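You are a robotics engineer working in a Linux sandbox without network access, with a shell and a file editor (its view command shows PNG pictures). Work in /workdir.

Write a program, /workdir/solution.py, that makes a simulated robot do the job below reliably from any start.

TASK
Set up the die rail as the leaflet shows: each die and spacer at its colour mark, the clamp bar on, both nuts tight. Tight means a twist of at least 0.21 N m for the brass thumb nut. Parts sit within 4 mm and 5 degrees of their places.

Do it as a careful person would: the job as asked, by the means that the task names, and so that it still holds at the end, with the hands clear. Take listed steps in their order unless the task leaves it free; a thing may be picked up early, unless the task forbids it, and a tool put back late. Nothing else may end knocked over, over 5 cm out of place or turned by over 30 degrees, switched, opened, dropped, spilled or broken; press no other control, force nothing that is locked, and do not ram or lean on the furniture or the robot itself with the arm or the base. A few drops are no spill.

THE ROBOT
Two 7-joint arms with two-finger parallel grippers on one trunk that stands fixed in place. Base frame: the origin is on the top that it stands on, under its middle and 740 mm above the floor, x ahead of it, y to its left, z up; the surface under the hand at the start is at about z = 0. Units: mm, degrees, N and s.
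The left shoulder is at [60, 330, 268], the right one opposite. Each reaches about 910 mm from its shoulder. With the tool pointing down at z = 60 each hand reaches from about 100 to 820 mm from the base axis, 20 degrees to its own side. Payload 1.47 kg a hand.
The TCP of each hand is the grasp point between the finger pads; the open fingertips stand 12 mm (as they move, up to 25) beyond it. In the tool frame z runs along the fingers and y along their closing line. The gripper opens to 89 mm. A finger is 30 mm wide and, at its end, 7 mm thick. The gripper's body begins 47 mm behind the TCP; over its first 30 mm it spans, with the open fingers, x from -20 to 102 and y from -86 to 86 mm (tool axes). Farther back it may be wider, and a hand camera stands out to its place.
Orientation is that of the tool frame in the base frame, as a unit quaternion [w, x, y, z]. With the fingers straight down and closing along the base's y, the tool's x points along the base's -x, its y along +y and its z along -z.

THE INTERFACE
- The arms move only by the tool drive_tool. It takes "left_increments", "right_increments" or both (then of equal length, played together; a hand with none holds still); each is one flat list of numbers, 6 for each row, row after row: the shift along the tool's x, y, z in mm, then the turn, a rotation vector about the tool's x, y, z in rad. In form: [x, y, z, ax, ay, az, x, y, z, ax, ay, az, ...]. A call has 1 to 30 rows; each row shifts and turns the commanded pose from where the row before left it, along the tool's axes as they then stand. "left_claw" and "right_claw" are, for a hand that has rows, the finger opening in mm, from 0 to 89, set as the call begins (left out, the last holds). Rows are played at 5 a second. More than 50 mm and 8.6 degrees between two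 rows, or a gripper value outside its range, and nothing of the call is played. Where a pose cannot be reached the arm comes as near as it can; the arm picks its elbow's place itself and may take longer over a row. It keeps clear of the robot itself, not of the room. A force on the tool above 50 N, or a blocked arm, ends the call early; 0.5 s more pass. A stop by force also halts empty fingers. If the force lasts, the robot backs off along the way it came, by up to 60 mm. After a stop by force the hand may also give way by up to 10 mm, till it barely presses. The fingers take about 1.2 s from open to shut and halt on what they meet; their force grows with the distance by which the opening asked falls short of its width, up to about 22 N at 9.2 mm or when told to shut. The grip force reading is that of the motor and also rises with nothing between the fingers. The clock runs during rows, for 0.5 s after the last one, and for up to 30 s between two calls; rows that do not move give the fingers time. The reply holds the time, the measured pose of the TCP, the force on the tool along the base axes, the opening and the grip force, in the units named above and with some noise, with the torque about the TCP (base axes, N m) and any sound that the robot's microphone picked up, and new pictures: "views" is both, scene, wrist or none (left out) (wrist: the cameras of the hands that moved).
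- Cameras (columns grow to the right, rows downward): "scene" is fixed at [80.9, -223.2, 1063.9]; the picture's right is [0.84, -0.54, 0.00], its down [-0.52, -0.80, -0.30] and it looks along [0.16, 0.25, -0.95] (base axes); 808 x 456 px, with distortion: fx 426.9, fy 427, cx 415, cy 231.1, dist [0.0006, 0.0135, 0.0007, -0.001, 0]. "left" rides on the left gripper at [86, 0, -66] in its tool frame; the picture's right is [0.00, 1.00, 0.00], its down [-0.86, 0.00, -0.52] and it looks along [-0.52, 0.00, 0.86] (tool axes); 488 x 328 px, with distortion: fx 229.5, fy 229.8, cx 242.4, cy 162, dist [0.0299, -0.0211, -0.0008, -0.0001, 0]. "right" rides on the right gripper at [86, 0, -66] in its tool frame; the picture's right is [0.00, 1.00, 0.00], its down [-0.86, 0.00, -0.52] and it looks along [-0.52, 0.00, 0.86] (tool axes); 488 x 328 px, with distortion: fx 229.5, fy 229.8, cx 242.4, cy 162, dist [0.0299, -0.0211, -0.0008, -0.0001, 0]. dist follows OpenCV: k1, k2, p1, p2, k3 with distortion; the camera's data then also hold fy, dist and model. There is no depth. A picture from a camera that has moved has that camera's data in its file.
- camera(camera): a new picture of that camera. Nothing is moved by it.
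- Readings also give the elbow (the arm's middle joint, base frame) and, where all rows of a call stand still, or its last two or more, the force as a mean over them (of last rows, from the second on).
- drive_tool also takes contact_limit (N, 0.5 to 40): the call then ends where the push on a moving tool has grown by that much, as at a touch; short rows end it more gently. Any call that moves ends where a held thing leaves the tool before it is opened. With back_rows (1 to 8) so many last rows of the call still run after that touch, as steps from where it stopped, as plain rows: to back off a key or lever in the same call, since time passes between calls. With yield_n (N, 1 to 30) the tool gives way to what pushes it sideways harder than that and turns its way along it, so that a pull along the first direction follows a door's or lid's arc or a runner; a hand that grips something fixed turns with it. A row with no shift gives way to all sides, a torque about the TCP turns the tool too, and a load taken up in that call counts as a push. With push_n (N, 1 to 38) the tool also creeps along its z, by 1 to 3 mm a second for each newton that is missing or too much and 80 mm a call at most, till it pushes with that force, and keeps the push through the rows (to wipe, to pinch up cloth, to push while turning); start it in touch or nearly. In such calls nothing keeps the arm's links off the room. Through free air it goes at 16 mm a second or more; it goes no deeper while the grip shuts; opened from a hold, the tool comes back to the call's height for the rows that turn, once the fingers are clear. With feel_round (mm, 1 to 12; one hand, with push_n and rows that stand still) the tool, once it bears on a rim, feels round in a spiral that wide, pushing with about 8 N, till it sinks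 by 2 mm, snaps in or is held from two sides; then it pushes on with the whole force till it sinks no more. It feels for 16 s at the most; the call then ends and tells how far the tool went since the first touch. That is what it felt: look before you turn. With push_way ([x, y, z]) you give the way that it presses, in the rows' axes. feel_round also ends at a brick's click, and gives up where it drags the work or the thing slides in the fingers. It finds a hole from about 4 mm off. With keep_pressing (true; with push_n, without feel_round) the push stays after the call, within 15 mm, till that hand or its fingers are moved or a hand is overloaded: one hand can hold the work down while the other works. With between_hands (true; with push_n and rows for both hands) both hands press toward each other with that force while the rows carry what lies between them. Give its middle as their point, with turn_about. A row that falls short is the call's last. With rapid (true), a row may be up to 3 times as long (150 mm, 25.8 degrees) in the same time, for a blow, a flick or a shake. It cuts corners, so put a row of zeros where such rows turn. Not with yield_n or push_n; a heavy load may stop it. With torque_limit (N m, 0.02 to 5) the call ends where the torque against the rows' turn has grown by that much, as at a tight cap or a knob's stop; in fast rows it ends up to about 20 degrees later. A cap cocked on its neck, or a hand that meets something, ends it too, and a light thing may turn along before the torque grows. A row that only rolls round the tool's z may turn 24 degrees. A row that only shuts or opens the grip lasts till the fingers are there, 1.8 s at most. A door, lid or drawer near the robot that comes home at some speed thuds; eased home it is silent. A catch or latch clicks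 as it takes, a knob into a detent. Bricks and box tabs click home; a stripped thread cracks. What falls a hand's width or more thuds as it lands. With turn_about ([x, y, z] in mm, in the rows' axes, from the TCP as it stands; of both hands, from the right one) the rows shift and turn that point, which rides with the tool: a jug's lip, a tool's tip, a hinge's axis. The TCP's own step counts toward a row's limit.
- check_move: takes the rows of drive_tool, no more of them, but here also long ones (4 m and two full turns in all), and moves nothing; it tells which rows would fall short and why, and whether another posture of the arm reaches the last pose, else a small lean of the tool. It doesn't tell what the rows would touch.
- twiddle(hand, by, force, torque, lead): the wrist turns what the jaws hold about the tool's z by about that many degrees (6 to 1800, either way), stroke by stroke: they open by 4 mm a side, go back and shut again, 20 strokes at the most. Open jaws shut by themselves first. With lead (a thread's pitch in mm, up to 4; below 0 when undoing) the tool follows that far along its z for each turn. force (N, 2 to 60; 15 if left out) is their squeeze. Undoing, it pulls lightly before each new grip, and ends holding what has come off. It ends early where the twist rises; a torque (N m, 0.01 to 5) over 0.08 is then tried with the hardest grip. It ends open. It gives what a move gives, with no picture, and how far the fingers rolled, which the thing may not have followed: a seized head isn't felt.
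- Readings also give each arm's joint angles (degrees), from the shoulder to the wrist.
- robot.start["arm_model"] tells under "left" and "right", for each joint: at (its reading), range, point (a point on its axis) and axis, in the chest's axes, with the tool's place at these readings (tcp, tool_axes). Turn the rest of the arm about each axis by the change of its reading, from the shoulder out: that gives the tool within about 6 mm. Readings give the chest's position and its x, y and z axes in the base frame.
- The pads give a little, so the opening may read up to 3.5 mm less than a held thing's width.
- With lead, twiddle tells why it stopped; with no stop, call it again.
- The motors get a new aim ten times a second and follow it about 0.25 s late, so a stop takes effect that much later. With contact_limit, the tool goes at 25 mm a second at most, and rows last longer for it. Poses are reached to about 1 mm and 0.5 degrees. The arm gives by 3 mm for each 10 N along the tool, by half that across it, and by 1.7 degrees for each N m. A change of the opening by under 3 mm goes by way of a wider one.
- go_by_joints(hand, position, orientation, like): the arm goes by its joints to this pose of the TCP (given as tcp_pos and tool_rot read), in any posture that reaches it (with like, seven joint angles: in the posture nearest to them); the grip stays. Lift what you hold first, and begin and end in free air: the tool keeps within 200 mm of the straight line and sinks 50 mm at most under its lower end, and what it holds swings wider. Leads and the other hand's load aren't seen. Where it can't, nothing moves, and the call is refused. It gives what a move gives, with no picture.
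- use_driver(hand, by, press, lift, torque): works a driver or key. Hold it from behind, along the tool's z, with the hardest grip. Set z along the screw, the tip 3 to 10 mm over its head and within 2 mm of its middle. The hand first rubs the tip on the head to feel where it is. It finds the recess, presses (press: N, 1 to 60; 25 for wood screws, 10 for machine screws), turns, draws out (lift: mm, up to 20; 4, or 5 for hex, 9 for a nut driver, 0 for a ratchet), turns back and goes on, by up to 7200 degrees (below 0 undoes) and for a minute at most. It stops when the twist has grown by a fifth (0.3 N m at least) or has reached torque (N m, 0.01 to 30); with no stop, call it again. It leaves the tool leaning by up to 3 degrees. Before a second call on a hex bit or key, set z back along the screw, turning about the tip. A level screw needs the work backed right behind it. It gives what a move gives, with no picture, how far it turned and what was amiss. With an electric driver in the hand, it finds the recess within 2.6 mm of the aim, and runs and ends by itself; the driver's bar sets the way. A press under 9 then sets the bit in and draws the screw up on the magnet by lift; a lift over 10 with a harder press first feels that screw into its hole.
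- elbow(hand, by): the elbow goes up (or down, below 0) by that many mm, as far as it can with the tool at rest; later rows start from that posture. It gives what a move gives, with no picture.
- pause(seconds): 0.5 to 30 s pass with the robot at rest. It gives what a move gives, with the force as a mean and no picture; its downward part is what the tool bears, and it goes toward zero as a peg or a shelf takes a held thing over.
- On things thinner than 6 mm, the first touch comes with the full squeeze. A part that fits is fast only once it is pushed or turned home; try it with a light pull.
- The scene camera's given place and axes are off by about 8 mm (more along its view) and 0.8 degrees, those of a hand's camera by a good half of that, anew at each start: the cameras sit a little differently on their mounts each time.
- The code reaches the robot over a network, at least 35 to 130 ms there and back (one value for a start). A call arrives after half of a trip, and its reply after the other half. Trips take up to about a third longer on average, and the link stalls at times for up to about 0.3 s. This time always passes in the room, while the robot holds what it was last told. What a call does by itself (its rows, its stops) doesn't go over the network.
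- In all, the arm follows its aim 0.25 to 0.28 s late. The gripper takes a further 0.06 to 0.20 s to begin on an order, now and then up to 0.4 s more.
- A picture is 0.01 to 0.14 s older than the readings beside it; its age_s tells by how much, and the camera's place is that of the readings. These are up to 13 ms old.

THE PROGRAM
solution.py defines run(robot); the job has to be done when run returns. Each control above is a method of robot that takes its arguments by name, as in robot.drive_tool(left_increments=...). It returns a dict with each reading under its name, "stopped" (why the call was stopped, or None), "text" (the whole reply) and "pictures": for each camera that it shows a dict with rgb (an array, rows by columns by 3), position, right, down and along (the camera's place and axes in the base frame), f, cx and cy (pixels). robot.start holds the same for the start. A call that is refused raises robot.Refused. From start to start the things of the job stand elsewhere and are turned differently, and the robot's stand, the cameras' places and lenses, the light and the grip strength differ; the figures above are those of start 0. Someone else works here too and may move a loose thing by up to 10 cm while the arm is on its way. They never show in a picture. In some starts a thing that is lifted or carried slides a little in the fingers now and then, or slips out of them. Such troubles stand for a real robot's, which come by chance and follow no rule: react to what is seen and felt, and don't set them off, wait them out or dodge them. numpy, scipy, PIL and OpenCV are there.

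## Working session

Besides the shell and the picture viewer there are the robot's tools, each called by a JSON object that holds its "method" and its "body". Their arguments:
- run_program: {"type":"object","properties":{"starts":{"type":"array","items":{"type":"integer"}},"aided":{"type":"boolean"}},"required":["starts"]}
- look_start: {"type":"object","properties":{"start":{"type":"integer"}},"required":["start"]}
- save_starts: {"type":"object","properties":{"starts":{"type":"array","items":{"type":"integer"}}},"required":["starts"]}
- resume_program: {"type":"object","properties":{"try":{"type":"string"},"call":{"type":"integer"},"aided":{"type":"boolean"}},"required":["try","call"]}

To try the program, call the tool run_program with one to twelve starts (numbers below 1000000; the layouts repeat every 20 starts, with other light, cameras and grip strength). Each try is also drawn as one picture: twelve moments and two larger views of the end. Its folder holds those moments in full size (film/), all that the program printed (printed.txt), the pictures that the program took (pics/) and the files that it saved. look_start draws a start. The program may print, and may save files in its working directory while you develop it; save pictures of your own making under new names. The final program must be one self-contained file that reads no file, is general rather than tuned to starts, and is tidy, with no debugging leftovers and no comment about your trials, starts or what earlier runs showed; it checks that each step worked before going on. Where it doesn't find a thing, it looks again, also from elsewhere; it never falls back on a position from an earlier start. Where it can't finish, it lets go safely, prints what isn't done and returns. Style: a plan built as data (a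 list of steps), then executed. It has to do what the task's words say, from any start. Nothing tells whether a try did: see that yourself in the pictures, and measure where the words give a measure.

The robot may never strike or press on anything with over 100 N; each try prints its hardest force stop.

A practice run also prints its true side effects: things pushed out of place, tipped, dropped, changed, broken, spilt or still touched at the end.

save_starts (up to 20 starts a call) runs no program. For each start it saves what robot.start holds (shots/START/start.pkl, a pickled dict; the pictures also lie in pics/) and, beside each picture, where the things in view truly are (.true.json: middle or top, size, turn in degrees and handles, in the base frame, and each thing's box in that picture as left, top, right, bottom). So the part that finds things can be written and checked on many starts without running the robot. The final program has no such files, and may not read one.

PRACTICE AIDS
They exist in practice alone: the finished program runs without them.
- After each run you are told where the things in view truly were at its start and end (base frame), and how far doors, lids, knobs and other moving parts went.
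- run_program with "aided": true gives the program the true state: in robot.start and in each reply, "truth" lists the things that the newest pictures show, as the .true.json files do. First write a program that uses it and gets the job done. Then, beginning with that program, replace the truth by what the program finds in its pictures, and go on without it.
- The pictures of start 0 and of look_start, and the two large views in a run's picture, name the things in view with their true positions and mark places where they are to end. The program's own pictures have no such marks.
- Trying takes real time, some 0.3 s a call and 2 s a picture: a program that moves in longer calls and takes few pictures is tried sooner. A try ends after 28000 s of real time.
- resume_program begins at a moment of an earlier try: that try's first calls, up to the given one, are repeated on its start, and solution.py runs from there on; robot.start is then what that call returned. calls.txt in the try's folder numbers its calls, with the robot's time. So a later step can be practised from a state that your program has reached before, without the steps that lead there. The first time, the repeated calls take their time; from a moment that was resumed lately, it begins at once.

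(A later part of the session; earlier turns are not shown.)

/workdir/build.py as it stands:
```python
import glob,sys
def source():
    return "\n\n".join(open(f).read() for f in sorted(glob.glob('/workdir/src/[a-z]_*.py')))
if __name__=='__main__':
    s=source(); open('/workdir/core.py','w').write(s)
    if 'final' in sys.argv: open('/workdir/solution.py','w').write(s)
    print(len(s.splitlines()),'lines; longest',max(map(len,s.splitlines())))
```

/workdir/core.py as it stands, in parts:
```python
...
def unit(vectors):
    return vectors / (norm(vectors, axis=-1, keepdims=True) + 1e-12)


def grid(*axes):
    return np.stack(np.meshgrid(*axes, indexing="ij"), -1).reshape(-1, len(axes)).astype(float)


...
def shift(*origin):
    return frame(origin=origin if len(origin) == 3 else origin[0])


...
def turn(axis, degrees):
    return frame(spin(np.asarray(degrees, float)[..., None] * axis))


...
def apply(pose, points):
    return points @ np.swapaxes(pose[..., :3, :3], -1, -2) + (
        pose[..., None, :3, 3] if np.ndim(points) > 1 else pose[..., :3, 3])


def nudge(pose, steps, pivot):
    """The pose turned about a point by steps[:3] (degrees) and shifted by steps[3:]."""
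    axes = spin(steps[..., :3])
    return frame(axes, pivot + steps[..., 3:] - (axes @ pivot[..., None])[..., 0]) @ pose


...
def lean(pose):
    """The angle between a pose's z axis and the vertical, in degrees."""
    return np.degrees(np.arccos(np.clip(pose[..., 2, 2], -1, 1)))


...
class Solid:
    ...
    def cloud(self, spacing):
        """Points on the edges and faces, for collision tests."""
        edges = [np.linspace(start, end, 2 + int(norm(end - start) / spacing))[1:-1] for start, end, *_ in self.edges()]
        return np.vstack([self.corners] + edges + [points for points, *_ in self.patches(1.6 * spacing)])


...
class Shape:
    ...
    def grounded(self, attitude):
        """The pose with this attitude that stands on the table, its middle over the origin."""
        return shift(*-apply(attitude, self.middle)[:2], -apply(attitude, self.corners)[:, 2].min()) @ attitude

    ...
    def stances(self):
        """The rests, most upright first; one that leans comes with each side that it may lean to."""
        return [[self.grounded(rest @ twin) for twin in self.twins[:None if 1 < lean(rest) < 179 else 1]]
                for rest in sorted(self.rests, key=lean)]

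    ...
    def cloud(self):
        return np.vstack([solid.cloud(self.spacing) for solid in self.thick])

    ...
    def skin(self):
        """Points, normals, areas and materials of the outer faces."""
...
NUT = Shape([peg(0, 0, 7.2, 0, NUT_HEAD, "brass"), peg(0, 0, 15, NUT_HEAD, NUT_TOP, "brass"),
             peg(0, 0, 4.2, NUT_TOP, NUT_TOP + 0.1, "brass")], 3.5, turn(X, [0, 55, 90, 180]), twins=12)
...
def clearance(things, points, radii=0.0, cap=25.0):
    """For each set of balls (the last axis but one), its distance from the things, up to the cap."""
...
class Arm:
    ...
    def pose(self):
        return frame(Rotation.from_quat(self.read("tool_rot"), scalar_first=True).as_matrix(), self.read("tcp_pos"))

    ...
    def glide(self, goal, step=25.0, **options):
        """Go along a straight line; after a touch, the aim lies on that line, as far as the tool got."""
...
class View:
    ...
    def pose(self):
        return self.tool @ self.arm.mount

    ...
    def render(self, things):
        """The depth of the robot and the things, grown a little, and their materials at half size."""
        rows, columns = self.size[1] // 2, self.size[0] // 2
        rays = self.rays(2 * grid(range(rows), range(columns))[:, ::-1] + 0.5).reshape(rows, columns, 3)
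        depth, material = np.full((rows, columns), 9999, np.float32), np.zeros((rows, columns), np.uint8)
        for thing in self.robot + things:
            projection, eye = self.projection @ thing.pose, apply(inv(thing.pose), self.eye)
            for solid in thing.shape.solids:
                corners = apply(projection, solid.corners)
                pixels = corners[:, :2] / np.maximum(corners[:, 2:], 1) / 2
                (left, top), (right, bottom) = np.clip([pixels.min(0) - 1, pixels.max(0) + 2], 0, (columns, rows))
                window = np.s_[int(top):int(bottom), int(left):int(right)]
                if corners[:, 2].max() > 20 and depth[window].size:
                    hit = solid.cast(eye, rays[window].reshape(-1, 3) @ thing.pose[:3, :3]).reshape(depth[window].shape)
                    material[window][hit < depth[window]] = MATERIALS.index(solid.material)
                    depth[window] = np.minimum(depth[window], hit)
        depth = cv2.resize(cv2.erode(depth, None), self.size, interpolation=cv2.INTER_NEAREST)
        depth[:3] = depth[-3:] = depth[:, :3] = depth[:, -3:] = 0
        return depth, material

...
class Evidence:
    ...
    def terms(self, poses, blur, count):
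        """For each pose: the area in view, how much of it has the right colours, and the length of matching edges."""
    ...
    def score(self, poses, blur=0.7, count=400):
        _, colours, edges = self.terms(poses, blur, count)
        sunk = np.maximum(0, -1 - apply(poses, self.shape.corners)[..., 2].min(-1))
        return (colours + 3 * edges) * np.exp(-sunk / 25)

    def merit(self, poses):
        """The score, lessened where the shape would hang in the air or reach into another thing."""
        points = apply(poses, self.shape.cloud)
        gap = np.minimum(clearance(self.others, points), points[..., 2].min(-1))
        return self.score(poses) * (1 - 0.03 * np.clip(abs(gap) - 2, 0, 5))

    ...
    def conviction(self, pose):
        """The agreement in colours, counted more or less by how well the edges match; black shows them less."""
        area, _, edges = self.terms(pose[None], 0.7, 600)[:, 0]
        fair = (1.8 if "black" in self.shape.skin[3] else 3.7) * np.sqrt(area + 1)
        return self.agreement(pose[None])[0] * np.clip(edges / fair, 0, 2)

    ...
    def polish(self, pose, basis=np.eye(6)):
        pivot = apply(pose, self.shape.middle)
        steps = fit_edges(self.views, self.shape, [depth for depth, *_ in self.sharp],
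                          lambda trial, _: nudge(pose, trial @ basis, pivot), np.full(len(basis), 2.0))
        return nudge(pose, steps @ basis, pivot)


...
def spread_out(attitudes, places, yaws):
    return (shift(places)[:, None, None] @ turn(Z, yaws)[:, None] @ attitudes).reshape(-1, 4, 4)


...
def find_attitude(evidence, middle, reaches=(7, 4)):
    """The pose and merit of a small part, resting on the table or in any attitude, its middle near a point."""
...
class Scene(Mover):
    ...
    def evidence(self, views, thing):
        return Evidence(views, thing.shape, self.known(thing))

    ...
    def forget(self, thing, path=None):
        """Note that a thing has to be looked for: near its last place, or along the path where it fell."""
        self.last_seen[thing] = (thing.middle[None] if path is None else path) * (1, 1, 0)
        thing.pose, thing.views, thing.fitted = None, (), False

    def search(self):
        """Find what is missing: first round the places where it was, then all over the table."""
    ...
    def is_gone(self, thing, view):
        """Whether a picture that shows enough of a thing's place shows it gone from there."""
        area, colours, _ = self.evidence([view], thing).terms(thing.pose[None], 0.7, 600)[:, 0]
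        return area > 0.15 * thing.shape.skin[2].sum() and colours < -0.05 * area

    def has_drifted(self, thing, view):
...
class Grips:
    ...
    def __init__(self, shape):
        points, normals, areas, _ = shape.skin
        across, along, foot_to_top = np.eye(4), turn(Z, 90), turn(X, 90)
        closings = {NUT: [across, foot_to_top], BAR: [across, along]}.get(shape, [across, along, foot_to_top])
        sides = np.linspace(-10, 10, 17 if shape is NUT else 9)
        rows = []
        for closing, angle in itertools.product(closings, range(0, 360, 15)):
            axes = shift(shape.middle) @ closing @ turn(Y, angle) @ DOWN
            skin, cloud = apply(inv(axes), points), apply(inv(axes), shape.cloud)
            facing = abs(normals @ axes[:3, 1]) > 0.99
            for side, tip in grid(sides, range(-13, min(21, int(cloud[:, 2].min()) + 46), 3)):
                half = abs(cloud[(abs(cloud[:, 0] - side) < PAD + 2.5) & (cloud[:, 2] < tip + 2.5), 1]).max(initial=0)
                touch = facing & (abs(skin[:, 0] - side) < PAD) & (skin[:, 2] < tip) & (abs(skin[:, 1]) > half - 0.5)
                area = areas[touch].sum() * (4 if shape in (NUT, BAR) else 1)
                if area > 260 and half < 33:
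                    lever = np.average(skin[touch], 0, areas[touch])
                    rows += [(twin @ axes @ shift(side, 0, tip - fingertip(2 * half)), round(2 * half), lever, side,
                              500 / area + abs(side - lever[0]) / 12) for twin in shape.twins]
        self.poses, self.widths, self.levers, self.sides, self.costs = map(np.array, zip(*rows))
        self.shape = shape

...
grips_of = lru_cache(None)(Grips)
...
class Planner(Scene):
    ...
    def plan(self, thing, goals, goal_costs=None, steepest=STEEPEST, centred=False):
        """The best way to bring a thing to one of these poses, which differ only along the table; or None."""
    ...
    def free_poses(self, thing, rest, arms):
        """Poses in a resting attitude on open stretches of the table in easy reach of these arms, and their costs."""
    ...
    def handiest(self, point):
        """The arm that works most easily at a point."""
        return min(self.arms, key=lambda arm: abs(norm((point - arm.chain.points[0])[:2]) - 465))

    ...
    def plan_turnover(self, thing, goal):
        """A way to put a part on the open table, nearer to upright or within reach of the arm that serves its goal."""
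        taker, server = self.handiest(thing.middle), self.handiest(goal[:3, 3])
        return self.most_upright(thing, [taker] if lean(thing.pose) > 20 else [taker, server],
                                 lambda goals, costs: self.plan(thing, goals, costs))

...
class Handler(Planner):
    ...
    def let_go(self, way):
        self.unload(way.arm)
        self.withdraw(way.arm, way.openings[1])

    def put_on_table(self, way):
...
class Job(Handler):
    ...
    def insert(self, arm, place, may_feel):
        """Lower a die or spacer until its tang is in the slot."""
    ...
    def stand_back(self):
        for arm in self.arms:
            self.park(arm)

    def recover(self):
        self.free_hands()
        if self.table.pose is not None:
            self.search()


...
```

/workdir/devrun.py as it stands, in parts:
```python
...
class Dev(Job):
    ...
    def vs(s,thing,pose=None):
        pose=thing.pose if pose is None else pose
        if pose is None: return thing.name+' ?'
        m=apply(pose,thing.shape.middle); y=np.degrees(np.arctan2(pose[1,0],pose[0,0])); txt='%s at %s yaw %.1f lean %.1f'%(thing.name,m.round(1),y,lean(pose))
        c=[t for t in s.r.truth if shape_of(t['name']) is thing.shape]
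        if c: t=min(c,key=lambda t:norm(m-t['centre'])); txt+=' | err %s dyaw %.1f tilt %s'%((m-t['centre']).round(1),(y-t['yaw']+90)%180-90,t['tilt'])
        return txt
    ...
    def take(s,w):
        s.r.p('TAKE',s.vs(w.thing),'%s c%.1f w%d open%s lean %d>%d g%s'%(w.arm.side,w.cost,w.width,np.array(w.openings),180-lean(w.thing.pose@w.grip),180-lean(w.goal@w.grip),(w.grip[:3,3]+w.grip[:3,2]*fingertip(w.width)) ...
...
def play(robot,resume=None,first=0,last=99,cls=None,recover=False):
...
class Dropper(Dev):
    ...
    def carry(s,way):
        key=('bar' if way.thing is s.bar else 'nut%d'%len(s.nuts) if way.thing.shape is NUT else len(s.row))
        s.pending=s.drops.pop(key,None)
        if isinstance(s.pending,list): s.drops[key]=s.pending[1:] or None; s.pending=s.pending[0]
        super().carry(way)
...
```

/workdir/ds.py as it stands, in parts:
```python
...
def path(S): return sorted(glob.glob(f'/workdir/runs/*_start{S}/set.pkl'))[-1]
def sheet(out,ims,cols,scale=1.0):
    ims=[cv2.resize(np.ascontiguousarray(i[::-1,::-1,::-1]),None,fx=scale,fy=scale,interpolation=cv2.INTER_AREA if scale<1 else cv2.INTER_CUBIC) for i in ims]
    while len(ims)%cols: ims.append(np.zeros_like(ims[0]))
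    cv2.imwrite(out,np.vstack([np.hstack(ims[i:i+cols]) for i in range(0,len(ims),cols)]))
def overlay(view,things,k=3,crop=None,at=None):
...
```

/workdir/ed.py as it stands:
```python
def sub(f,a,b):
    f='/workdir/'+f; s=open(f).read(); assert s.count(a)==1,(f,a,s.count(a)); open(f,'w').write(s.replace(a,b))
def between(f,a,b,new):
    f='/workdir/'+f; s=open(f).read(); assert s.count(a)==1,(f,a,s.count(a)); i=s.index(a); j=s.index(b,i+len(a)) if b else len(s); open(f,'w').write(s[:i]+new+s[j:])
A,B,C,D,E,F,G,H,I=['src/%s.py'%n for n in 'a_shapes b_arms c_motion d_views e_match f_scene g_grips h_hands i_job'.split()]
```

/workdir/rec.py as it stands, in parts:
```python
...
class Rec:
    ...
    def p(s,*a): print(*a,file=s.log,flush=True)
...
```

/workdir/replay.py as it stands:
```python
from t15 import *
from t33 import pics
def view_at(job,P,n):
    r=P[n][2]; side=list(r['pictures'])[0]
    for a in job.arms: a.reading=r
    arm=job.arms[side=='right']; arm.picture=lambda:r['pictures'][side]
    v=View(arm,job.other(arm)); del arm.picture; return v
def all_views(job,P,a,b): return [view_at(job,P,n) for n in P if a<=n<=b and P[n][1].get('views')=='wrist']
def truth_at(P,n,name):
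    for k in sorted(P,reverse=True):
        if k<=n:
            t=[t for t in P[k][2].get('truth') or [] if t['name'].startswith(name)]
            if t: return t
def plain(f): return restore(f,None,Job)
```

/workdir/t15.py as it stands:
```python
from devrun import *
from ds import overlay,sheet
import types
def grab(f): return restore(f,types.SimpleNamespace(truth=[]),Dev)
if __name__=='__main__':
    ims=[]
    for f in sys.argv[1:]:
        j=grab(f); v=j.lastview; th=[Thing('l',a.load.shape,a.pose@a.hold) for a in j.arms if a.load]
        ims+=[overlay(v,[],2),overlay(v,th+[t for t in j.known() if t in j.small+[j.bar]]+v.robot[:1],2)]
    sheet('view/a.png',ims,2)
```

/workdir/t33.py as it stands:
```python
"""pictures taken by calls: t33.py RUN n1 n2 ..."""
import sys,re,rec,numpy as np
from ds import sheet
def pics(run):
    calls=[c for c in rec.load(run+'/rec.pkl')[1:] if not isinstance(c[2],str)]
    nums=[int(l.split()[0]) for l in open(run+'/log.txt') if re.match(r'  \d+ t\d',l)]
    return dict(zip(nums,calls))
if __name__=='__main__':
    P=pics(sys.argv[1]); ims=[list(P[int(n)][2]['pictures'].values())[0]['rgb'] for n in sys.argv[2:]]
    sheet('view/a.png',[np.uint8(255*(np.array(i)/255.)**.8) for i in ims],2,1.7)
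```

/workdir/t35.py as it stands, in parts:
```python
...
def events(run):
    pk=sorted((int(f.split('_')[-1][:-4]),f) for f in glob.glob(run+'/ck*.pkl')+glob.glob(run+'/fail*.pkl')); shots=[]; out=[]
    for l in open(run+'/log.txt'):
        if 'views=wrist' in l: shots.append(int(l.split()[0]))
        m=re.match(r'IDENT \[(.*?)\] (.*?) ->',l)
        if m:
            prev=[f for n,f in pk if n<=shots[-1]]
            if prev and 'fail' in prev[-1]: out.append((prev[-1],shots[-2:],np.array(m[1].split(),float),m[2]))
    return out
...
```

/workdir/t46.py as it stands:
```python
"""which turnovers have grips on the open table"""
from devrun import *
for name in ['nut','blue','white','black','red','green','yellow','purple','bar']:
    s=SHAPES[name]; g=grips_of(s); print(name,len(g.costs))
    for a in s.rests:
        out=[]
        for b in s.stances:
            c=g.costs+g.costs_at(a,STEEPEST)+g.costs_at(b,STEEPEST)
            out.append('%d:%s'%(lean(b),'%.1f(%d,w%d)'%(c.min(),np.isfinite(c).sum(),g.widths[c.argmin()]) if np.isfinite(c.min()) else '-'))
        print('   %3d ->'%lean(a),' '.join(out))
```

```bash
cd /workdir; export OMP_NUM_THREADS=1 OPENBLAS_NUM_THREADS=1; cat > e1.py <<'EOF'
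from ed import *
sub(G,"""                if area > 260 and half < 33:
""","""                if area > 260 and half < 33 and min(areas[touch & (s * skin[:, 1] > 0)].sum() for s in (-1, 1)) > 30:
""")
EOF
python3 e1.py; python3 build.py; python3 t46.py | grep -A4 -E "^(nut|bar|white)"; python3 fuzz.py "[1111]"; python3 - <<'EOF'
from devrun import *
t=time.time(); grips_of(NUT); print(time.time()-t)
EOF
```

```text
1911 lines; longest 120
nut 75348
OK 1111 044_start102 any k9 thumb nut [379. 226.  14.] lean 90 50s l90>90 c7; r0>0 c3
0.8811595439910889Traceback (most recent call last):
  File "/workdir/t46.py", line 9, in <module>
    out.append('%d:%s'%(lean(b),'%.1f(%d,w%d)'%(c.min(),np.isfinite(c).sum(),g.widths[c.argmin()]) if np.isfinite(c.min()) else '-'))
                        ~~~~^^^
  File "/workdir/core.py", line 90, in lean
    return np.degrees(np.arccos(np.clip(pose[..., 2, 2], -1, 1)))
                                        ~~~~^^^^^^^^^^^
TypeError: list indices must be integers or slices, not tuple
```

```bash
cd /workdir; export OMP_NUM_THREADS=1 OPENBLAS_NUM_THREADS=1; cat > e1.py <<'EOF'
from ed import *
sub(G,"min(areas[touch & (s * skin[:, 1] > 0)].sum() for s in (-1, 1)) > 30:","np.ptp(skin[touch, 1]) > half:")
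EOF
python3 e1.py; python3 build.py; cat >> devrun.py <<'EOF'

def play_flip(robot):
    job=play(robot,last=1); r=job.r
    def attempt(f):
        for k in range(4):
            try:
                if k: job.recover()
                return f()
            except Trouble as e: r.p('TROUBLE',e,[f.name for f in traceback.extract_tb(e.__traceback__)][1:]); print('trouble',e)
    def force(thing,k):
        job.stand_back(); ways=[]
        for rest in thing.shape.stances[k]:
            g,c=job.free_poses(thing,shift(0,0,2*(k==3))@rest,[job.handiest(thing.middle)])
            if k==3: thing.pose=shift(0,0,5)@thing.pose
            ways.append(job.plan(thing,g,c))
        w=min(filter(None,ways),key=lambda w:w.cost,default=None)
        if not w: print('no way',k); return
        job.take(w); job.put_on_table(w); print('forced',k,job.vs(thing))
    def back(thing):
        job.stand_back(); w=job.plan_turnover(thing,job.rail.pose)
        if not w: print('no turnover'); return
        job.take(w); job.put_on_table(w); print('back',job.vs(thing))
    def toss(thing):
        job.stand_back(); g=grips_of(NUT); arm=job.handiest(thing.middle); ways=[]
        for twin in NUT.twins:
            goals,c=job.free_poses(thing,shift(0,0,14)@NUT.grounded(turn(X,118)@twin),[arm]); ways.append(job.plan(thing,goals,c,steepest=80))
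        w=min(filter(None,ways),key=lambda w:w.cost,default=None)
        if not w: print('no toss'); return
        job.take(w); job.carry(w); arm=w.arm; tool=w.goal@inv(arm.hold); axis=unit(np.cross(Z,w.goal[:3,2]))
        tool=nudge(tool,np.r_[17*axis,0,0,0],apply(w.goal,NUT.middle)); tool=shift(0,0,4-apply(tool,arm.cloud())[:,2].min())@tool
        arm.glide(tool,5.,contact_limit=5); job.let_go(w); job.forget(thing); job.search(); print('tossed',job.vs(thing))
    for nut in job.small[-2:]:
        attempt(lambda:toss(nut))
        for _ in range(4):
            if nut.pose is not None and lean(nut.pose)>20: attempt(lambda:back(nut))
    job.stand_back()
EOF
cat > solution.py <<'EOF'
import sys; sys.path.insert(0,'/workdir')
from devrun import *
def run(robot): play_flip(robot)
EOF
```

```text
1911 lines; longest 120
```

{"method": "run_program", "body": {"starts": [124,208,211,201], "aided": true}}

```text
start 124: the program ran to its end; ended at 426 s after 181 calls; force stops 0; side effects: none; picture: runs/049_start124/film.png
truly, at the start (base frame, mm): green-marked die middle [153.0, 168.0, 26.0], turned 138.0 degrees; gap spacer middle [331.0, 302.0, 20.0], turned -115.0 degrees; purple-marked die middle [374.0, 126.0, 25.0], turned 4.0 degrees; white-marked die middle [545.0, 251.0, 13.0], turned -3.0 degrees; yellow-marked die middle [163.0, -260.0, 26.0], turned -35.0 degrees; blue-marked die middle [258.0, -345.0, 26.0], turned 0.0 degrees; gap spacer middle [469.0, -330.0, 19.0], turned -157.0 degrees; red-marked die middle [520.0, -347.0, 18.0], turned 172.0 degrees; clamp bar middle [410.0, -110.0, 36.0], turned -90.0 degrees; brass thumb nut middle [497.0, 13.0, 11.0], turned 89.0 degrees; brass thumb nut middle [487.0, -165.0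, 17.0], turned 150.0 degrees; die block middle [386.0, 184.0, 10.0], turned -86.0 degrees; die block middle [380.0, -432.0, 10.0], turned -93.0 degrees; bar rest middle [439.0, -110.0, 8.0], turned -90.0 degrees; leaflet middle [633.0, -107.0, 133.0], turned -91.0 degrees
truly, at the end (base frame, mm): green-marked die middle [153.0, 168.0, 26.0], turned 138.0 degrees; gap spacer middle [331.0, 302.0, 20.0], turned -115.0 degrees; purple-marked die middle [374.0, 126.0, 25.0], turned 4.0 degrees; white-marked die middle [545.0, 251.0, 13.0], turned -3.0 degrees; yellow-marked die middle [163.0, -260.0, 26.0], turned -35.0 degrees; blue-marked die middle [258.0, -345.0, 26.0], turned 0.0 degrees; gap spacer middle [469.0, -330.0, 19.0], turned -157.0 degrees; red-marked die middle [520.0, -347.0, 18.0], turned 172.0 degrees; clamp bar middle [410.0, -110.0, 36.0], turned -90.0 degrees; brass thumb nut middle [510.0, 399.0, 11.0], turned -161.0 degrees; brass thumb nut middle [432.0, -623.0, 11.0], turned 78.0 degrees; die block middle [380.0, -432.0, 10.0], turned -93.0 degrees
done 250
tossed thumb nut at [ 512.7 -659.2   14.1] yaw -161.1 lean 90.0 | err [-0.3 -0.2  0.1] dyaw -0.1 tilt 90
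back thumb nut at [ 432.3 -622.6   11. ] yaw 98.2 lean 0.0 | err [0.3 0.4 0. ] dyaw 20.2 tilt 0
tossed thumb nut at [540.3 411.6  14.4] yaw -168.5 lean 90.4 | err [ 0.3 -0.4  0.4] dyaw 0.5 tilt 90
back thumb nut at [509.7 399.3  11. ] yaw -119.3 lean 0.0 | err [-0.3  0.3  0. ] dyaw 41.7 tilt 0

start 208: the program ran to its end; ended at 480 s after 229 calls; force stops 0; side effects: none; picture: runs/049_start208/film.png
truly, at the start (base frame, mm): green-marked die middle [204.0, 180.0, 26.0], turned -44.0 degrees; gap spacer middle [347.0, 183.0, 20.0], turned -153.0 degrees; purple-marked die middle [457.0, 269.0, 36.0], turned -99.0 degrees; white-marked die middle [476.0, 185.0, 26.0], turned 26.0 degrees; yellow-marked die middle [295.0, -430.0, 24.0], turned 18.0 degrees; blue-marked die middle [263.0, -492.0, 26.0], turned 40.0 degrees; gap spacer middle [395.0, -456.0, 20.0], turned -11.0 degrees; red-marked die middle [581.0, -323.0, 26.0], turned 147.0 degrees; clamp bar middle [416.0, -14.0, 36.0], turned -91.0 degrees; brass thumb nut middle [494.0, -40.0, 17.0], turned -109.0 degrees; brass thumb nut middle [469.0, -192.0, 11.0], turned -104.0 degrees; die block middle [385.0, -365.0, 10.0], turned -90.0 degrees; bar rest middle [445.0, -14.0, 8.0], turned -91.0 degrees; leaflet middle [629.0, -60.0, 133.0], turned -90.0 degrees; die block middle [420.0, 275.0, 10.0], turned -99.0 degrees
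truly, at the end (base frame, mm): green-marked die middle [204.0, 180.0, 26.0], turned -44.0 degrees; gap spacer middle [347.0, 183.0, 20.0], turned -153.0 degrees; purple-marked die middle [457.0, 269.0, 36.0], turned -99.0 degrees; white-marked die middle [476.0, 185.0, 26.0], turned 26.0 degrees; yellow-marked die middle [295.0, -430.0, 24.0], turned 18.0 degrees; blue-marked die middle [263.0, -492.0, 26.0], turned 40.0 degrees; gap spacer middle [395.0, -456.0, 20.0], turned -11.0 degrees; red-marked die middle [581.0, -323.0, 26.0], turned 147.0 degrees; clamp bar middle [416.0, -14.0, 36.0], turned -91.0 degrees; brass thumb nut middle [530.0, -531.0, 11.0], turned -130.0 degrees; brass thumb nut middle [169.0, -29.0, 11.0], turned -71.0 degrees; die block middle [385.0, -365.0, 10.0], turned -90.0 degrees
done 249
tossed thumb nut at [ 559.7 -556.7   13.4] yaw -111.4 lean 90.4 | err [-0.3  0.3 -0.6] dyaw 0.6 tilt 90
back thumb nut at [ 530.2 -531.1   11. ] yaw 95.6 lean 0.0 | err [ 0.2 -0.1  0. ] dyaw 45.6 tilt 0
tossed thumb nut at [ 583.7 -421.8   14.9] yaw -85.3 lean 160.6 | err [-0.3  1.2  2.9] dyaw -32.3 tilt 57
trouble the thumb nut has slid too far in the fingers
back thumb nut at [169.4 -29.1  10.6] yaw -85.2 lean 0.0 | err [ 0.4 -0.1 -0.4] dyaw -14.2 tilt 0

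start 211: the program ran to its end; ended at 338 s after 148 calls; force stops 0; side effects: none; picture: runs/049_start211/film.png
truly, at the start (base frame, mm): green-marked die middle [106.0, 60.0, 26.0], turned 75.0 degrees; gap spacer middle [322.0, 166.0, 20.0], turned -62.0 degrees; purple-marked die middle [348.0, 32.0, 26.0], turned -38.0 degrees; white-marked die middle [464.0, 181.0, 26.0], turned 116.0 degrees; yellow-marked die middle [140.0, -478.0, 26.0], turned -85.0 degrees; blue-marked die middle [414.0, -619.0, 26.0], turned -127.0 degrees; gap spacer middle [386.0, -443.0, 20.0], turned 86.0 degrees; red-marked die middle [477.0, -405.0, 26.0], turned 145.0 degrees; clamp bar middle [410.0, -210.0, 36.0], turned -90.0 degrees; brass thumb nut middle [468.0, -175.0, 17.0], turned -90.0 degrees; brass thumb nut middle [486.0, -239.0, 17.0], turned -55.0 degrees; die block middle [385.0, -515.0, 10.0], turned -90.0 degrees; die block middle [385.0, 95.0, 10.0], turned -90.0 degrees; bar rest middle [439.0, -210.0, 8.0], turned -90.0 degrees; leaflet middle [629.0, -210.0, 133.0], turned -90.0 degrees
truly, at the end (base frame, mm): green-marked die middle [106.0, 60.0, 26.0], turned 75.0 degrees; gap spacer middle [322.0, 166.0, 20.0], turned -62.0 degrees; purple-marked die middle [348.0, 32.0, 26.0], turned -38.0 degrees; white-marked die middle [464.0, 181.0, 26.0], turned 116.0 degrees; yellow-marked die middle [140.0, -478.0, 26.0], turned -85.0 degrees; blue-marked die middle [414.0, -619.0, 26.0], turned -127.0 degrees; gap spacer middle [386.0, -443.0, 20.0], turned 86.0 degrees; red-marked die middle [477.0, -405.0, 26.0], turned 145.0 degrees; clamp bar middle [410.0, -210.0, 36.0], turned -90.0 degrees; brass thumb nut middle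 [468.0, -175.0, 17.0], turned -90.0 degrees; brass thumb nut middle [486.0, -239.0, 17.0], turned -55.0 degrees; die block middle [385.0, -515.0, 10.0], turned -90.0 degrees
done 293
trouble no longer in its place: leaflet
trouble no longer in its place: leaflet
no toss
no toss

start 201: the program ran to its end; ended at 417 s after 174 calls; force stops 0; side effects: none; picture: runs/049_start201/film.png
truly, at the start (base frame, mm): green-marked die middle [294.0, 284.0, 24.0], turned -168.0 degrees; gap spacer middle [341.0, 450.0, 20.0], turned -7.0 degrees; purple-marked die middle [405.0, 466.0, 26.0], turned -42.0 degrees; white-marked die middle [481.0, 226.0, 26.0], turned -44.0 degrees; yellow-marked die middle [220.0, -199.0, 26.0], turned 102.0 degrees; blue-marked die middle [347.0, -265.0, 36.0], turned -90.0 degrees; gap spacer middle [419.0, -365.0, 20.0], turned -7.0 degrees; red-marked die middle [579.0, -243.0, 26.0], turned 65.0 degrees; clamp bar middle [392.0, 80.0, 35.0], turned -82.0 degrees; brass thumb nut middle [473.0, 167.0, 11.0], turned 154.0 degrees; brass thumb nut middle [477.0, 23.0, 17.0], turned -33.0 degrees; die block middle [385.0, 346.0, 10.0], turned -90.0 degrees; bar rest middle [435.0, 55.0, 8.0], turned -90.0 degrees; leaflet middle [622.0, 42.0, 133.0], turned -91.0 degrees; die block middle [385.0, -265.0, 10.0], turned -90.0 degrees
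truly, at the end (base frame, mm): green-marked die middle [294.0, 284.0, 24.0], turned -168.0 degrees; gap spacer middle [341.0, 450.0, 20.0], turned -7.0 degrees; purple-marked die middle [405.0, 466.0, 26.0], turned -42.0 degrees; white-marked die middle [481.0, 226.0, 26.0], turned -44.0 degrees; yellow-marked die middle [220.0, -199.0, 26.0], turned 102.0 degrees; blue-marked die middle [347.0, -265.0, 36.0], turned -90.0 degrees; gap spacer middle [419.0, -365.0, 20.0], turned -7.0 degrees; red-marked die middle [579.0, -243.0, 26.0], turned 65.0 degrees; clamp bar middle [392.0, 80.0, 35.0], turned -82.0 degrees; brass thumb nut middle [514.0, 570.0, 11.0], turned -41.0 degrees; brass thumb nut middle [477.0, 23.0, 17.0], turned -33.0 degrees; die block middle [385.0, 346.0, 10.0], turned -90.0 degrees
done 242
no toss
trouble the thumb nut has slid too far in the fingers
tossed thumb nut at [500.1 594.   10.5] yaw -171.3 lean 179.6 | err [ 0.1 -0.  -0.5] dyaw -10.3 tilt 180
back thumb nut at [509.7 571.3  13.6] yaw 32.2 lean 90.3 | err [ 0.7  0.3 -0.4] dyaw 0.2 tilt 90
back thumb nut at [515.1 570.4  10.9] yaw -87.5 lean 0.0 | err [ 1.1  0.4 -0.1] dyaw -46.5 tilt 0
```

```bash
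cd /workdir; grep -vE "^  [0-9]+ t" runs/049_start211/log.txt | tail -22 | cut -c1-220; echo; grep -vE "^  [0-9]+ t" runs/049_start208/log.txt | tail -16 | cut -c1-220; grep -hE "^(weak|GONE) leaflet" runs/*/log.txt | sed 's/.*area/area/' | sort -k4 -n | head -20; grep -h "^leaflet" runs/049*/log.txt
```

```text
IDENT [347.  31.  26.] purple die -> ['purple die at [347.8  31.9  26.9] yaw 141.7 lean 0.0 | err [-0.2 -0.1  0.9] dyaw -0.3 tilt 0']
IDENT [106.  60.  26.] green die -> ['green die at [105.9  59.6  26.3] yaw 74.8 lean 0.0 | err [-0.1 -0.4  0.3] dyaw -0.2 tilt 0']
IDENT [ 386. -443.   21.] spacer -> ['spacer at [ 385.9 -443.1   21.2] yaw -93.6 lean 0.0 | err [-0.1 -0.1  1.2] dyaw 0.4 tilt 0']
IDENT [322. 165.  20.] spacer -> ['spacer at [322.2 166.3  21.1] yaw -61.7 lean 0.0 | err [0.2 0.3 1.1] dyaw 0.3 tilt 0']
IDENT [462. 181.  33.] yellow die -> ['white die at [463.2 181.2  26.4] yaw -64.3 lean 0.0 | err [-0.8  0.2  0.4] dyaw -0.3 tilt 0']
IDENT [ 486. -238.   18.] thumb nut -> ['thumb nut at [ 486.3 -239.2   17.4] yaw -124.7 lean 0.0 | err [ 0.3 -0.2  0.4] dyaw -69.7 tilt 0']
IDENT [ 467. -175.   18.] thumb nut -> ['thumb nut at [ 468.7 -174.9   18. ] yaw -161.3 lean 0.0 | err [0.7 0.1 1. ] dyaw -71.3 tilt 0']
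   REFUSED go_by_joints right position=[116.2, -490.3, 121.4] it found no way there; nothing moved [-112.  -71.   34.  176.   40.   81.   39.]
IDENT [ 139. -477.   28.] yellow die -> ['yellow die at [ 140.  -478.    26.4] yaw 95.6 lean 0.0 | err [0.  0.  0.4] dyaw 0.6 tilt 0']
clamp bar at [ 409.7 -210.2   35.4] yaw -90.0 lean 0.0 | err [-0.3 -0.2 -0.6] dyaw 0.0 tilt 0
leaflet at [ 622.9 -209.9  132. ] yaw -90.3 lean 0.0 | err [-6.1  0.1 -1. ] dyaw -0.3 tilt 0
die block at [384.5  95.   10. ] yaw -90.0 lean 0.0 | err [-0.5 -0.   0. ] dyaw 0.0 tilt 0
die block at [ 384.6 -515.2   10. ] yaw -90.0 lean 0.0 | err [-0.4 -0.2  0. ] dyaw -0.0 tilt 0
bar rest at [ 438.5 -210.2    8. ] yaw -90.0 lean 0.0 | err [-0.5 -0.2  0. ] dyaw 0.0 tilt 0
DONE
TAKE thumb nut at [ 486.3 -239.2   17.4] yaw -124.7 lean 0.0 | err [ 0.3 -0.2  0.4] dyaw -69.7 tilt 0 right c12.1 w29 open[36 45] lean 44>73 g[ 1.7  1.  14.4] goal [ 554.88 -671.55   37.12]
GONE leaflet at [ 622.9 -209.9  132. ] yaw -90.3 lean 0.0 | err [-6.1  0.1 -1. ] dyaw -0.3 tilt 0 area 0.59 vote -1.24
TROUBLE no longer in its place: leaflet ['<lambda>', 'toss', 'take', 'take', 'check_round']
TAKE thumb nut at [ 486.3 -239.2   17.4] yaw -124.7 lean 0.0 | err [ 0.3 -0.2  0.4] dyaw -69.7 tilt 0 right c15.9 w29 open[36 40] lean 44>73 g[ 4.3  2.5 13.2] goal [ 554.88 -671.55   37.12]
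weak clamp bar at [ 409.7 -210.2   35.4] yaw -90.0 lean 0.0 | err [-0.3 -0.2 -0.6] dyaw 0.0 tilt 0 area 0.36 vote 0.29
GONE leaflet at [ 626.6 -210.5  132. ] yaw -89.8 lean 0.0 | err [-2.4 -0.5 -1. ] dyaw 0.2 tilt 0 area 0.61 vote -0.82
TROUBLE no longer in its place: leaflet ['<lambda>', 'toss', 'take', 'take', 'check_round']

DOWN 0.4 in rail [470.68 204.54   0.41]
IDENT [ 530. -530.   11.] thumb nut -> ['thumb nut at [ 530.2 -531.1   11. ] yaw 95.6 lean 0.0 | err [ 0.2 -0.1  0. ] dyaw 45.6 tilt 0']
TAKE thumb nut at [ 468.7 -191.7   10.6] yaw -177.0 lean 0.0 | err [-0.3  0.3 -0.4] dyaw -73.0 tilt 0 right c12.9 w29 open[36 45] lean 44>73 g[ 0.   1.6 18.3] goal [ 610.   -440.24   37.12]
held thumb nut at [ 468.4 -193.1  104.2] yaw 178.8 lean 0.2 | err [-0.6  1.9  0.2] dyaw -70.2 tilt 1
SLID rot [-0.  4.  0.] shift [ 0.93  0.   -0.49] thumb nut at [ 610.1 -449.8  120.8] yaw 179.9 lean 122.1 | err [ 0.1 -0.8  2.8] dyaw 51.9 tilt 118
IDENT [ 581. -423.   12.] thumb nut -> ['thumb nut at [ 583.7 -421.8   14.9] yaw -85.3 lean 160.6 | err [-0.3  1.2  2.9] dyaw -32.3 tilt 57']
TAKE thumb nut at [ 583.7 -421.8   14.9] yaw -85.3 lean 160.6 | err [-0.3  1.2  2.9] dyaw -32.3 tilt 57 right c7.9 w29 open[36 45] lean 25>45 g[-0.9 -1.5 16.4] goal [ 419.57 -615.52   19.49]
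SLID rot [-0.  7. -0.] shift [ 1.2  -0.   -1.89] thumb nut at [ 584.6 -422.3  108.8] yaw -77.6 lean 163.0 | err [-1.4  0.7  4.8] dyaw -28.6 tilt 59
held thumb nut at [ 410.3 -610.1  119.9] yaw -120.1 lean 90.0 | err [ 4.3 -1.1  1.9] dyaw -26.1 tilt 20
TROUBLE the thumb nut has slid too far in the fingers ['<lambda>', 'back', 'put_on_table', 'carry']
IDENT [ 405. -608.   12.] thumb nut -> ['thumb nut at [ 404.2 -606.9   10.7] yaw -136.8 lean 0.0 | err [ 0.2  0.1 -0.3] dyaw -40.8 tilt 0']
TAKE thumb nut at [ 404.2 -606.9   10.7] yaw -136.8 lean 0.0 | err [ 0.2  0.1 -0.3] dyaw -40.8 tilt 0 right c8.3 w29 open[45 45] lean 0>0 g[-0.  -0.   9.1] goal [170. -30.   0.]
held thumb nut at [ 404.1 -606.9  102. ] yaw -145.9 lean 0.3 | err [0.1 0.1 0. ] dyaw -48.9 tilt 1
held thumb nut at [169.8 -29.9 102.9] yaw -120.1 lean 0.2 | err [-0.2  0.1 -0.1] dyaw -49.1 tilt 1
DOWN -0.2 in rail [ -30.15 -155.32   -0.25]
IDENT [170. -30.  11.] thumb nut -> ['thumb nut at [169.4 -29.1  10.6] yaw -85.2 lean 0.0 | err [ 0.4 -0.1 -0.4] dyaw -14.2 tilt 0']
area 0.59 vote -1.24
area 0.61 vote -0.82
leaflet at [ 630.9 -107.6  132. ] yaw -90.7 lean 0.0 | err [-2.1 -0.6 -1. ] dyaw 0.3 tilt 0
leaflet at [620.4  43.  132. ] yaw -91.7 lean 0.0 | err [-1.6  1.  -1. ] dyaw -0.7 tilt 0
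leaflet at [627.9 -60.4 132. ] yaw -90.0 lean 0.0 | err [-1.1 -0.4 -1. ] dyaw -0.0 tilt 0
leaflet at [ 622.9 -209.9  132. ] yaw -90.3 lean 0.0 | err [-6.1  0.1 -1. ] dyaw -0.3 tilt 0
```

```bash
cd /workdir; export OMP_NUM_THREADS=1 OPENBLAS_NUM_THREADS=1; cat > t50.py <<'EOF'
from replay import *
ims=[]
for f in sorted(glob.glob('runs/049_start211/ck1*'))[:1]:
    job=plain(f); Pi=pics('runs/049_start211'); import re
    ns=[]
    for l in open('runs/049_start211/log.txt'):
        if re.match(r'  \d+ t',l): n=int(l.split()[0])
        if l.startswith('GONE'): ns.append(n)
    for n in ns:
        v=view_at(job,Pi,n); ev=job.evidence([v],job.large[1]); o=ev.sharp[0][1][-328:]
        ims+=[overlay(v,[job.large[1]],1),np.uint8(np.dstack([(-o).clip(0,1),o.clip(0,1),0*o])*255)]
sheet('view/a.png',ims,2,1.3)
EOF
python3 t50.py
```

```text
(no output)
```

View /workdir/view/a.png

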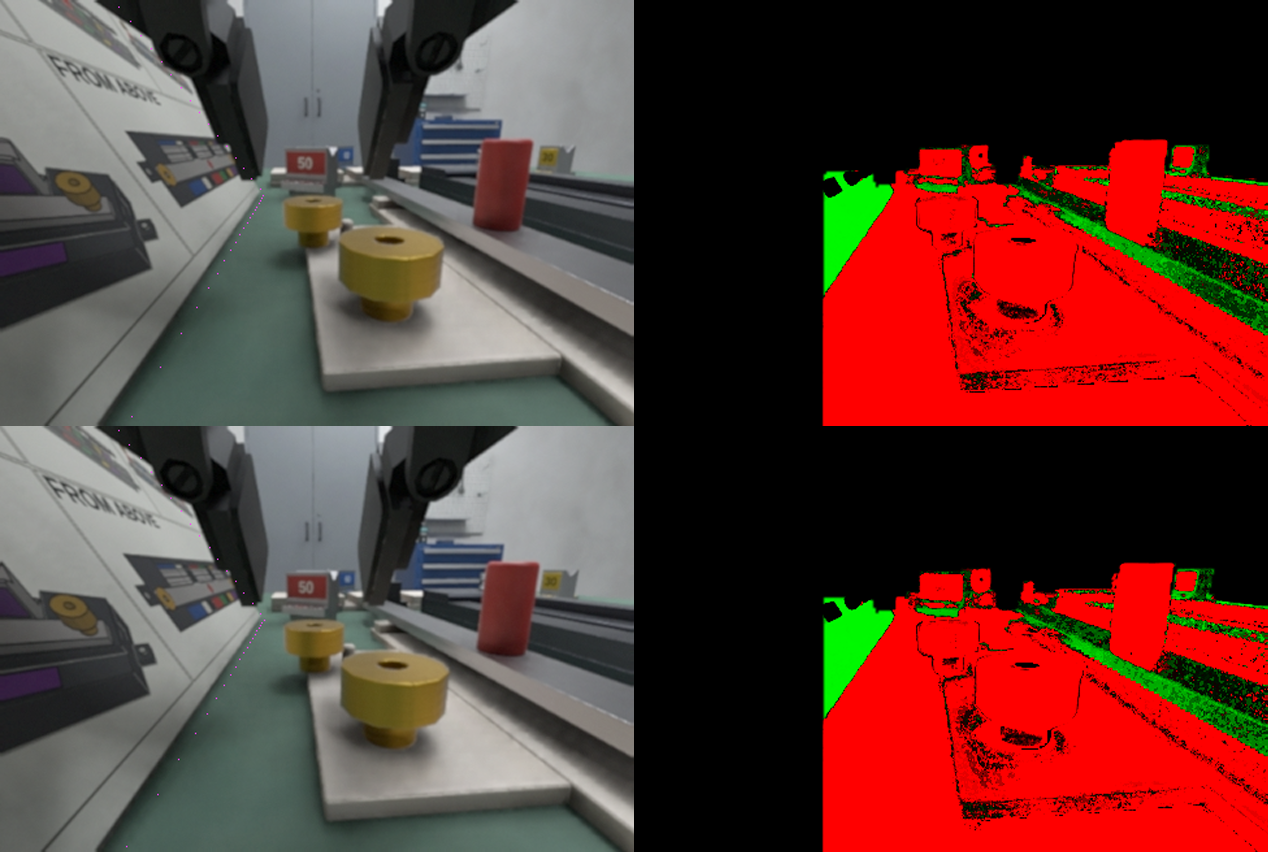

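```bash
cd /workdir; export OMP_NUM_THREADS=1 OPENBLAS_NUM_THREADS=1; cat > e1.py <<'EOF'
from ed import *
sub(D,"""                window = np.s_[int(top):int(bottom), int(left):int(right)]
""","""                window = np.s_[int(top):int(bottom), int(left):int(right)] if corners[:, 2].min() > 1 else np.s_[:, :]
""")
sub(F,"""        area, colours, _ = self.evidence([view], thing).terms(thing.pose[None], 0.7, 600)[:, 0]
        return area > 0.15 * thing.shape.skin[2].sum() and colours < -0.05 * area
""","""        poses = shift(2 * thing.shape.margin * grid([-1, 1], [-1, 1], [0])) @ thing.pose
        area, colours, _ = self.evidence([view], thing).terms(poses, 0.7, 600)
        return ((area > 0.15 * thing.shape.skin[2].sum()) & (colours < -0.05 * area)).all()
""")
EOF
python3 e1.py; python3 build.py; cat > t51.py <<'EOF'
from replay import *
import re
def ident_cases(run,pat):
    ns=[]; out=[]
    for l in open(run+'/log.txt'):
        if re.match(r'  \d+ t',l) and 'views=wrist' in l: ns.append(int(l.split()[0]))
        if l.startswith('IDENT') and re.search(pat,l): out.append((ns[-2:],l))
    return out
if __name__=='__main__':
    job=plain(glob.glob('runs/049_start211/ck1*')[0]); Pi=pics('runs/049_start211')
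    for l in open('runs/049_start211/log.txt'):
        if re.match(r'  \d+ t',l): n=int(l.split()[0])
        if l.startswith('GONE'): print(job.is_gone(job.large[1],view_at(job,Pi,n)))
    run='runs/049_start208'; job=plain(glob.glob(run+'/ck1*')[0]); Pi=pics(run)
    (ns,l),=ident_cases(run,'tilt 57'); views=[view_at(job,Pi,n) for n in ns]; th=job.small[-1]
    ev=job.evidence(views,th); m=np.array([581.,-423,12]); pose,merit=find_attitude(ev,m); print(lean(pose),merit,ev.terms(pose[None],.7,600)[:,0])
    ims=[overlay(v,[],6,70,m) for v in views]+[overlay(v,[replace(th,pose=pose)],6,70,m) for v in views]
    for rest in NUT.rests:
        poses=spread_out(rest[None],m*(1,1,0)+grid(range(-8,9),range(-8,9),[0]),np.arange(0,360,10)); s=ev.merit(poses[np.argsort(-ev.score(poses))[:50]]); p=poses[np.argsort(-ev.score(poses))[:50]][s.argmax()]
        print(lean(p),s.max(),ev.terms(p[None],.7,600)[:,0],apply(p,NUT.middle))
        if 50<lean(p)<60: ims+=[overlay(v,[replace(th,pose=p)],6,70,m) for v in views]
    sheet('view/a.png',ims,2,.8)
EOF
python3 t51.py
```

```text
1912 lines; longest 120
False
False
163.78033304590244 978.5838356018066 [1052.39  593.61  128.32]
0.0 739.2565956115723 [1134.43  539.37   66.63] [ 585.   -423.     11.05]
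54.999999999998906 944.6946563720703 [937.95 630.26 104.81] [ 584.   -423.     12.47]
89.99999999999872 800.3759422302246 [995.14 609.8   63.52] [ 584.   -426.     14.49]
179.9999879258173 814.5601272583008 [1028.89  504.37  103.4 ] [ 583.   -423.     11.05]
```

View /workdir/view/a.png

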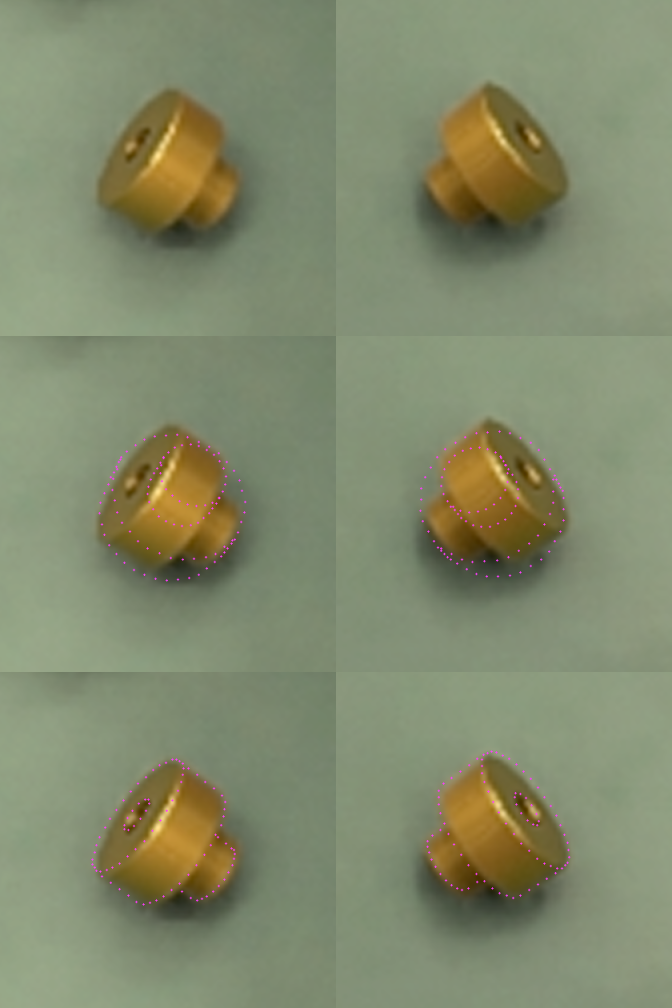

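```bash
cd /workdir; export OMP_NUM_THREADS=1 OPENBLAS_NUM_THREADS=1; cat > e1.py <<'EOF'
from ed import *
between(E,'''        """The score, lessened where the shape would hang''',"\n    def agreement",'''        """The score, lessened where the shape would hang in the air, reach into another thing, or tip over."""
        points = apply(poses, self.shape.cloud)
        beside = clearance(self.others, points)
        gap = np.minimum(beside, points[..., 2].min(-1))
        askew = abs(lean(poses)[:, None] - lean(self.shape.rests)).min(1) * (beside > 5)
        return self.score(poses) * (1 - 0.03 * np.clip(abs(gap) - 2, 0, 5) - 0.012 * np.clip(askew - 4, 0, 10))
''')
EOF
python3 e1.py; python3 build.py; python3 t51.py; cat > t52.py <<'EOF'
"""regression of find_attitude on all recorded close looks"""
from t51 import *
n=bad=0
for f in sorted(glob.glob('runs/*/rec.pkl'))[int(sys.argv[1])::2]:
    run=os.path.dirname(f); ck=glob.glob(run+'/ck1_*.pkl')
    if not ck: continue
    job=plain(ck[0]); Pi=pics(run); last=int(ck[0].split('_')[-1][:-4]); saved={t:t.pose for t in job.small}
    for t in job.small: t.pose=None
    for ns,l in ident_cases(run,'tilt'):
        if ns[-1]>last: break
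        place=np.array(re.match(r'IDENT \[(.*?)\]',l)[1].split(),float); name=re.search(r"\['(.*?) at",l)[1]; tilt=int(re.search(r'tilt (\d+)',l)[1])
        th=min([t for t in job.small if t.name==name],key=lambda t:norm(saved[t][:3,3]-place))
        ev=job.evidence([view_at(job,Pi,k) for k in ns],th); pose,merit=find_attitude(ev,place); c=ev.conviction(pose); pose=ev.polish(pose); n+=1
        d=norm(apply(pose,th.shape.middle)-apply(saved[th],th.shape.middle))
        if abs(lean(pose)-tilt)>(4 if th.shape is not NUT else 8) or d>2 or c<.5: bad+=1; print(run,name,'lean %.0f true %d d %.1f conv %.2f'%(lean(pose),tilt,d,c),flush=True)
        th.pose=saved[th]
print(n,bad)
EOF
python3 t52.py 0 > tmp/o0 2>&1 & python3 t52.py 1; wait; cat tmp/o0
```

```text
1914 lines; longest 120
False
False
57.26161690145903 975.8319473266602 [914.87 640.94 111.63]
0.0 739.2565956115723 [1134.43  539.37   66.63] [ 585.   -423.     11.05]
54.999999999998906 944.6946563720703 [937.95 630.26 104.81] [ 584.   -423.     12.47]
89.99999999999872 800.3759422302246 [995.14 609.8   63.52] [ 584.   -426.     14.49]
179.9999879258173 814.5601272583008 [1028.89  504.37  103.4 ] [ 583.   -423.     11.05]
80 0
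runs/026_start6 yellow die lean 37 true 0 d 0.8 conv 0.50
80 1
```

```bash
cd /workdir; export OMP_NUM_THREADS=1 OPENBLAS_NUM_THREADS=1; grep "yellow" runs/026_start6/log.txt | head -3 | cut -c1-200; cat > t53.py <<'EOF'
from t51 import *
run='runs/026_start6'; job=plain(glob.glob(run+'/ck1*')[0]); Pi=pics(run)
ns,l=ident_cases(run,"'yellow")[0]; views=[view_at(job,Pi,n) for n in ns]; th=[t for t in job.small if 'yellow' in t.name][0]
m=np.array(re.match(r'IDENT \[(.*?)\]',l)[1].split(),float)
ev=job.evidence(views,th); pose,merit=find_attitude(ev,m)
for p in pose,th.pose: print(lean(p),ev.merit(p[None]),ev.score(p[None]),ev.terms(p[None],.7,600)[:,0],ev.conviction(p))
sheet('view/a.png',[overlay(v,[],3,130,m) for v in views]+[overlay(v,[replace(th,pose=pose)],3,130,m) for v in views]+[overlay(v,[th],3,130,m) for v in views],2,.9)
EOF
python3 t53.py
```

```text
IDENT [179. 234.  27.] yellow die -> ['green die at [178.  234.6  26.4] yaw 123.0 lean 0.0 | err [-0.  -0.4  0.4] dyaw 1.0 tilt 0']
IDENT [  79. -198.   26.] yellow die -> []
IDENT [  95. -197.   27.] yellow die -> ['yellow die at [ 132.2 -236.7   26. ] yaw 101.4 lean 37.1 | err [-1.8  6.3  0. ] dyaw -3.6 tilt 0']
38.7109286980746 [3133.11] [3171.58] [4681.46 2524.61  245.4 ] 0.4958128715715531
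37.09709157071886 [2795.87] [2954.58] [4497.34 2411.75  297.24] 0.6080116669831712
```

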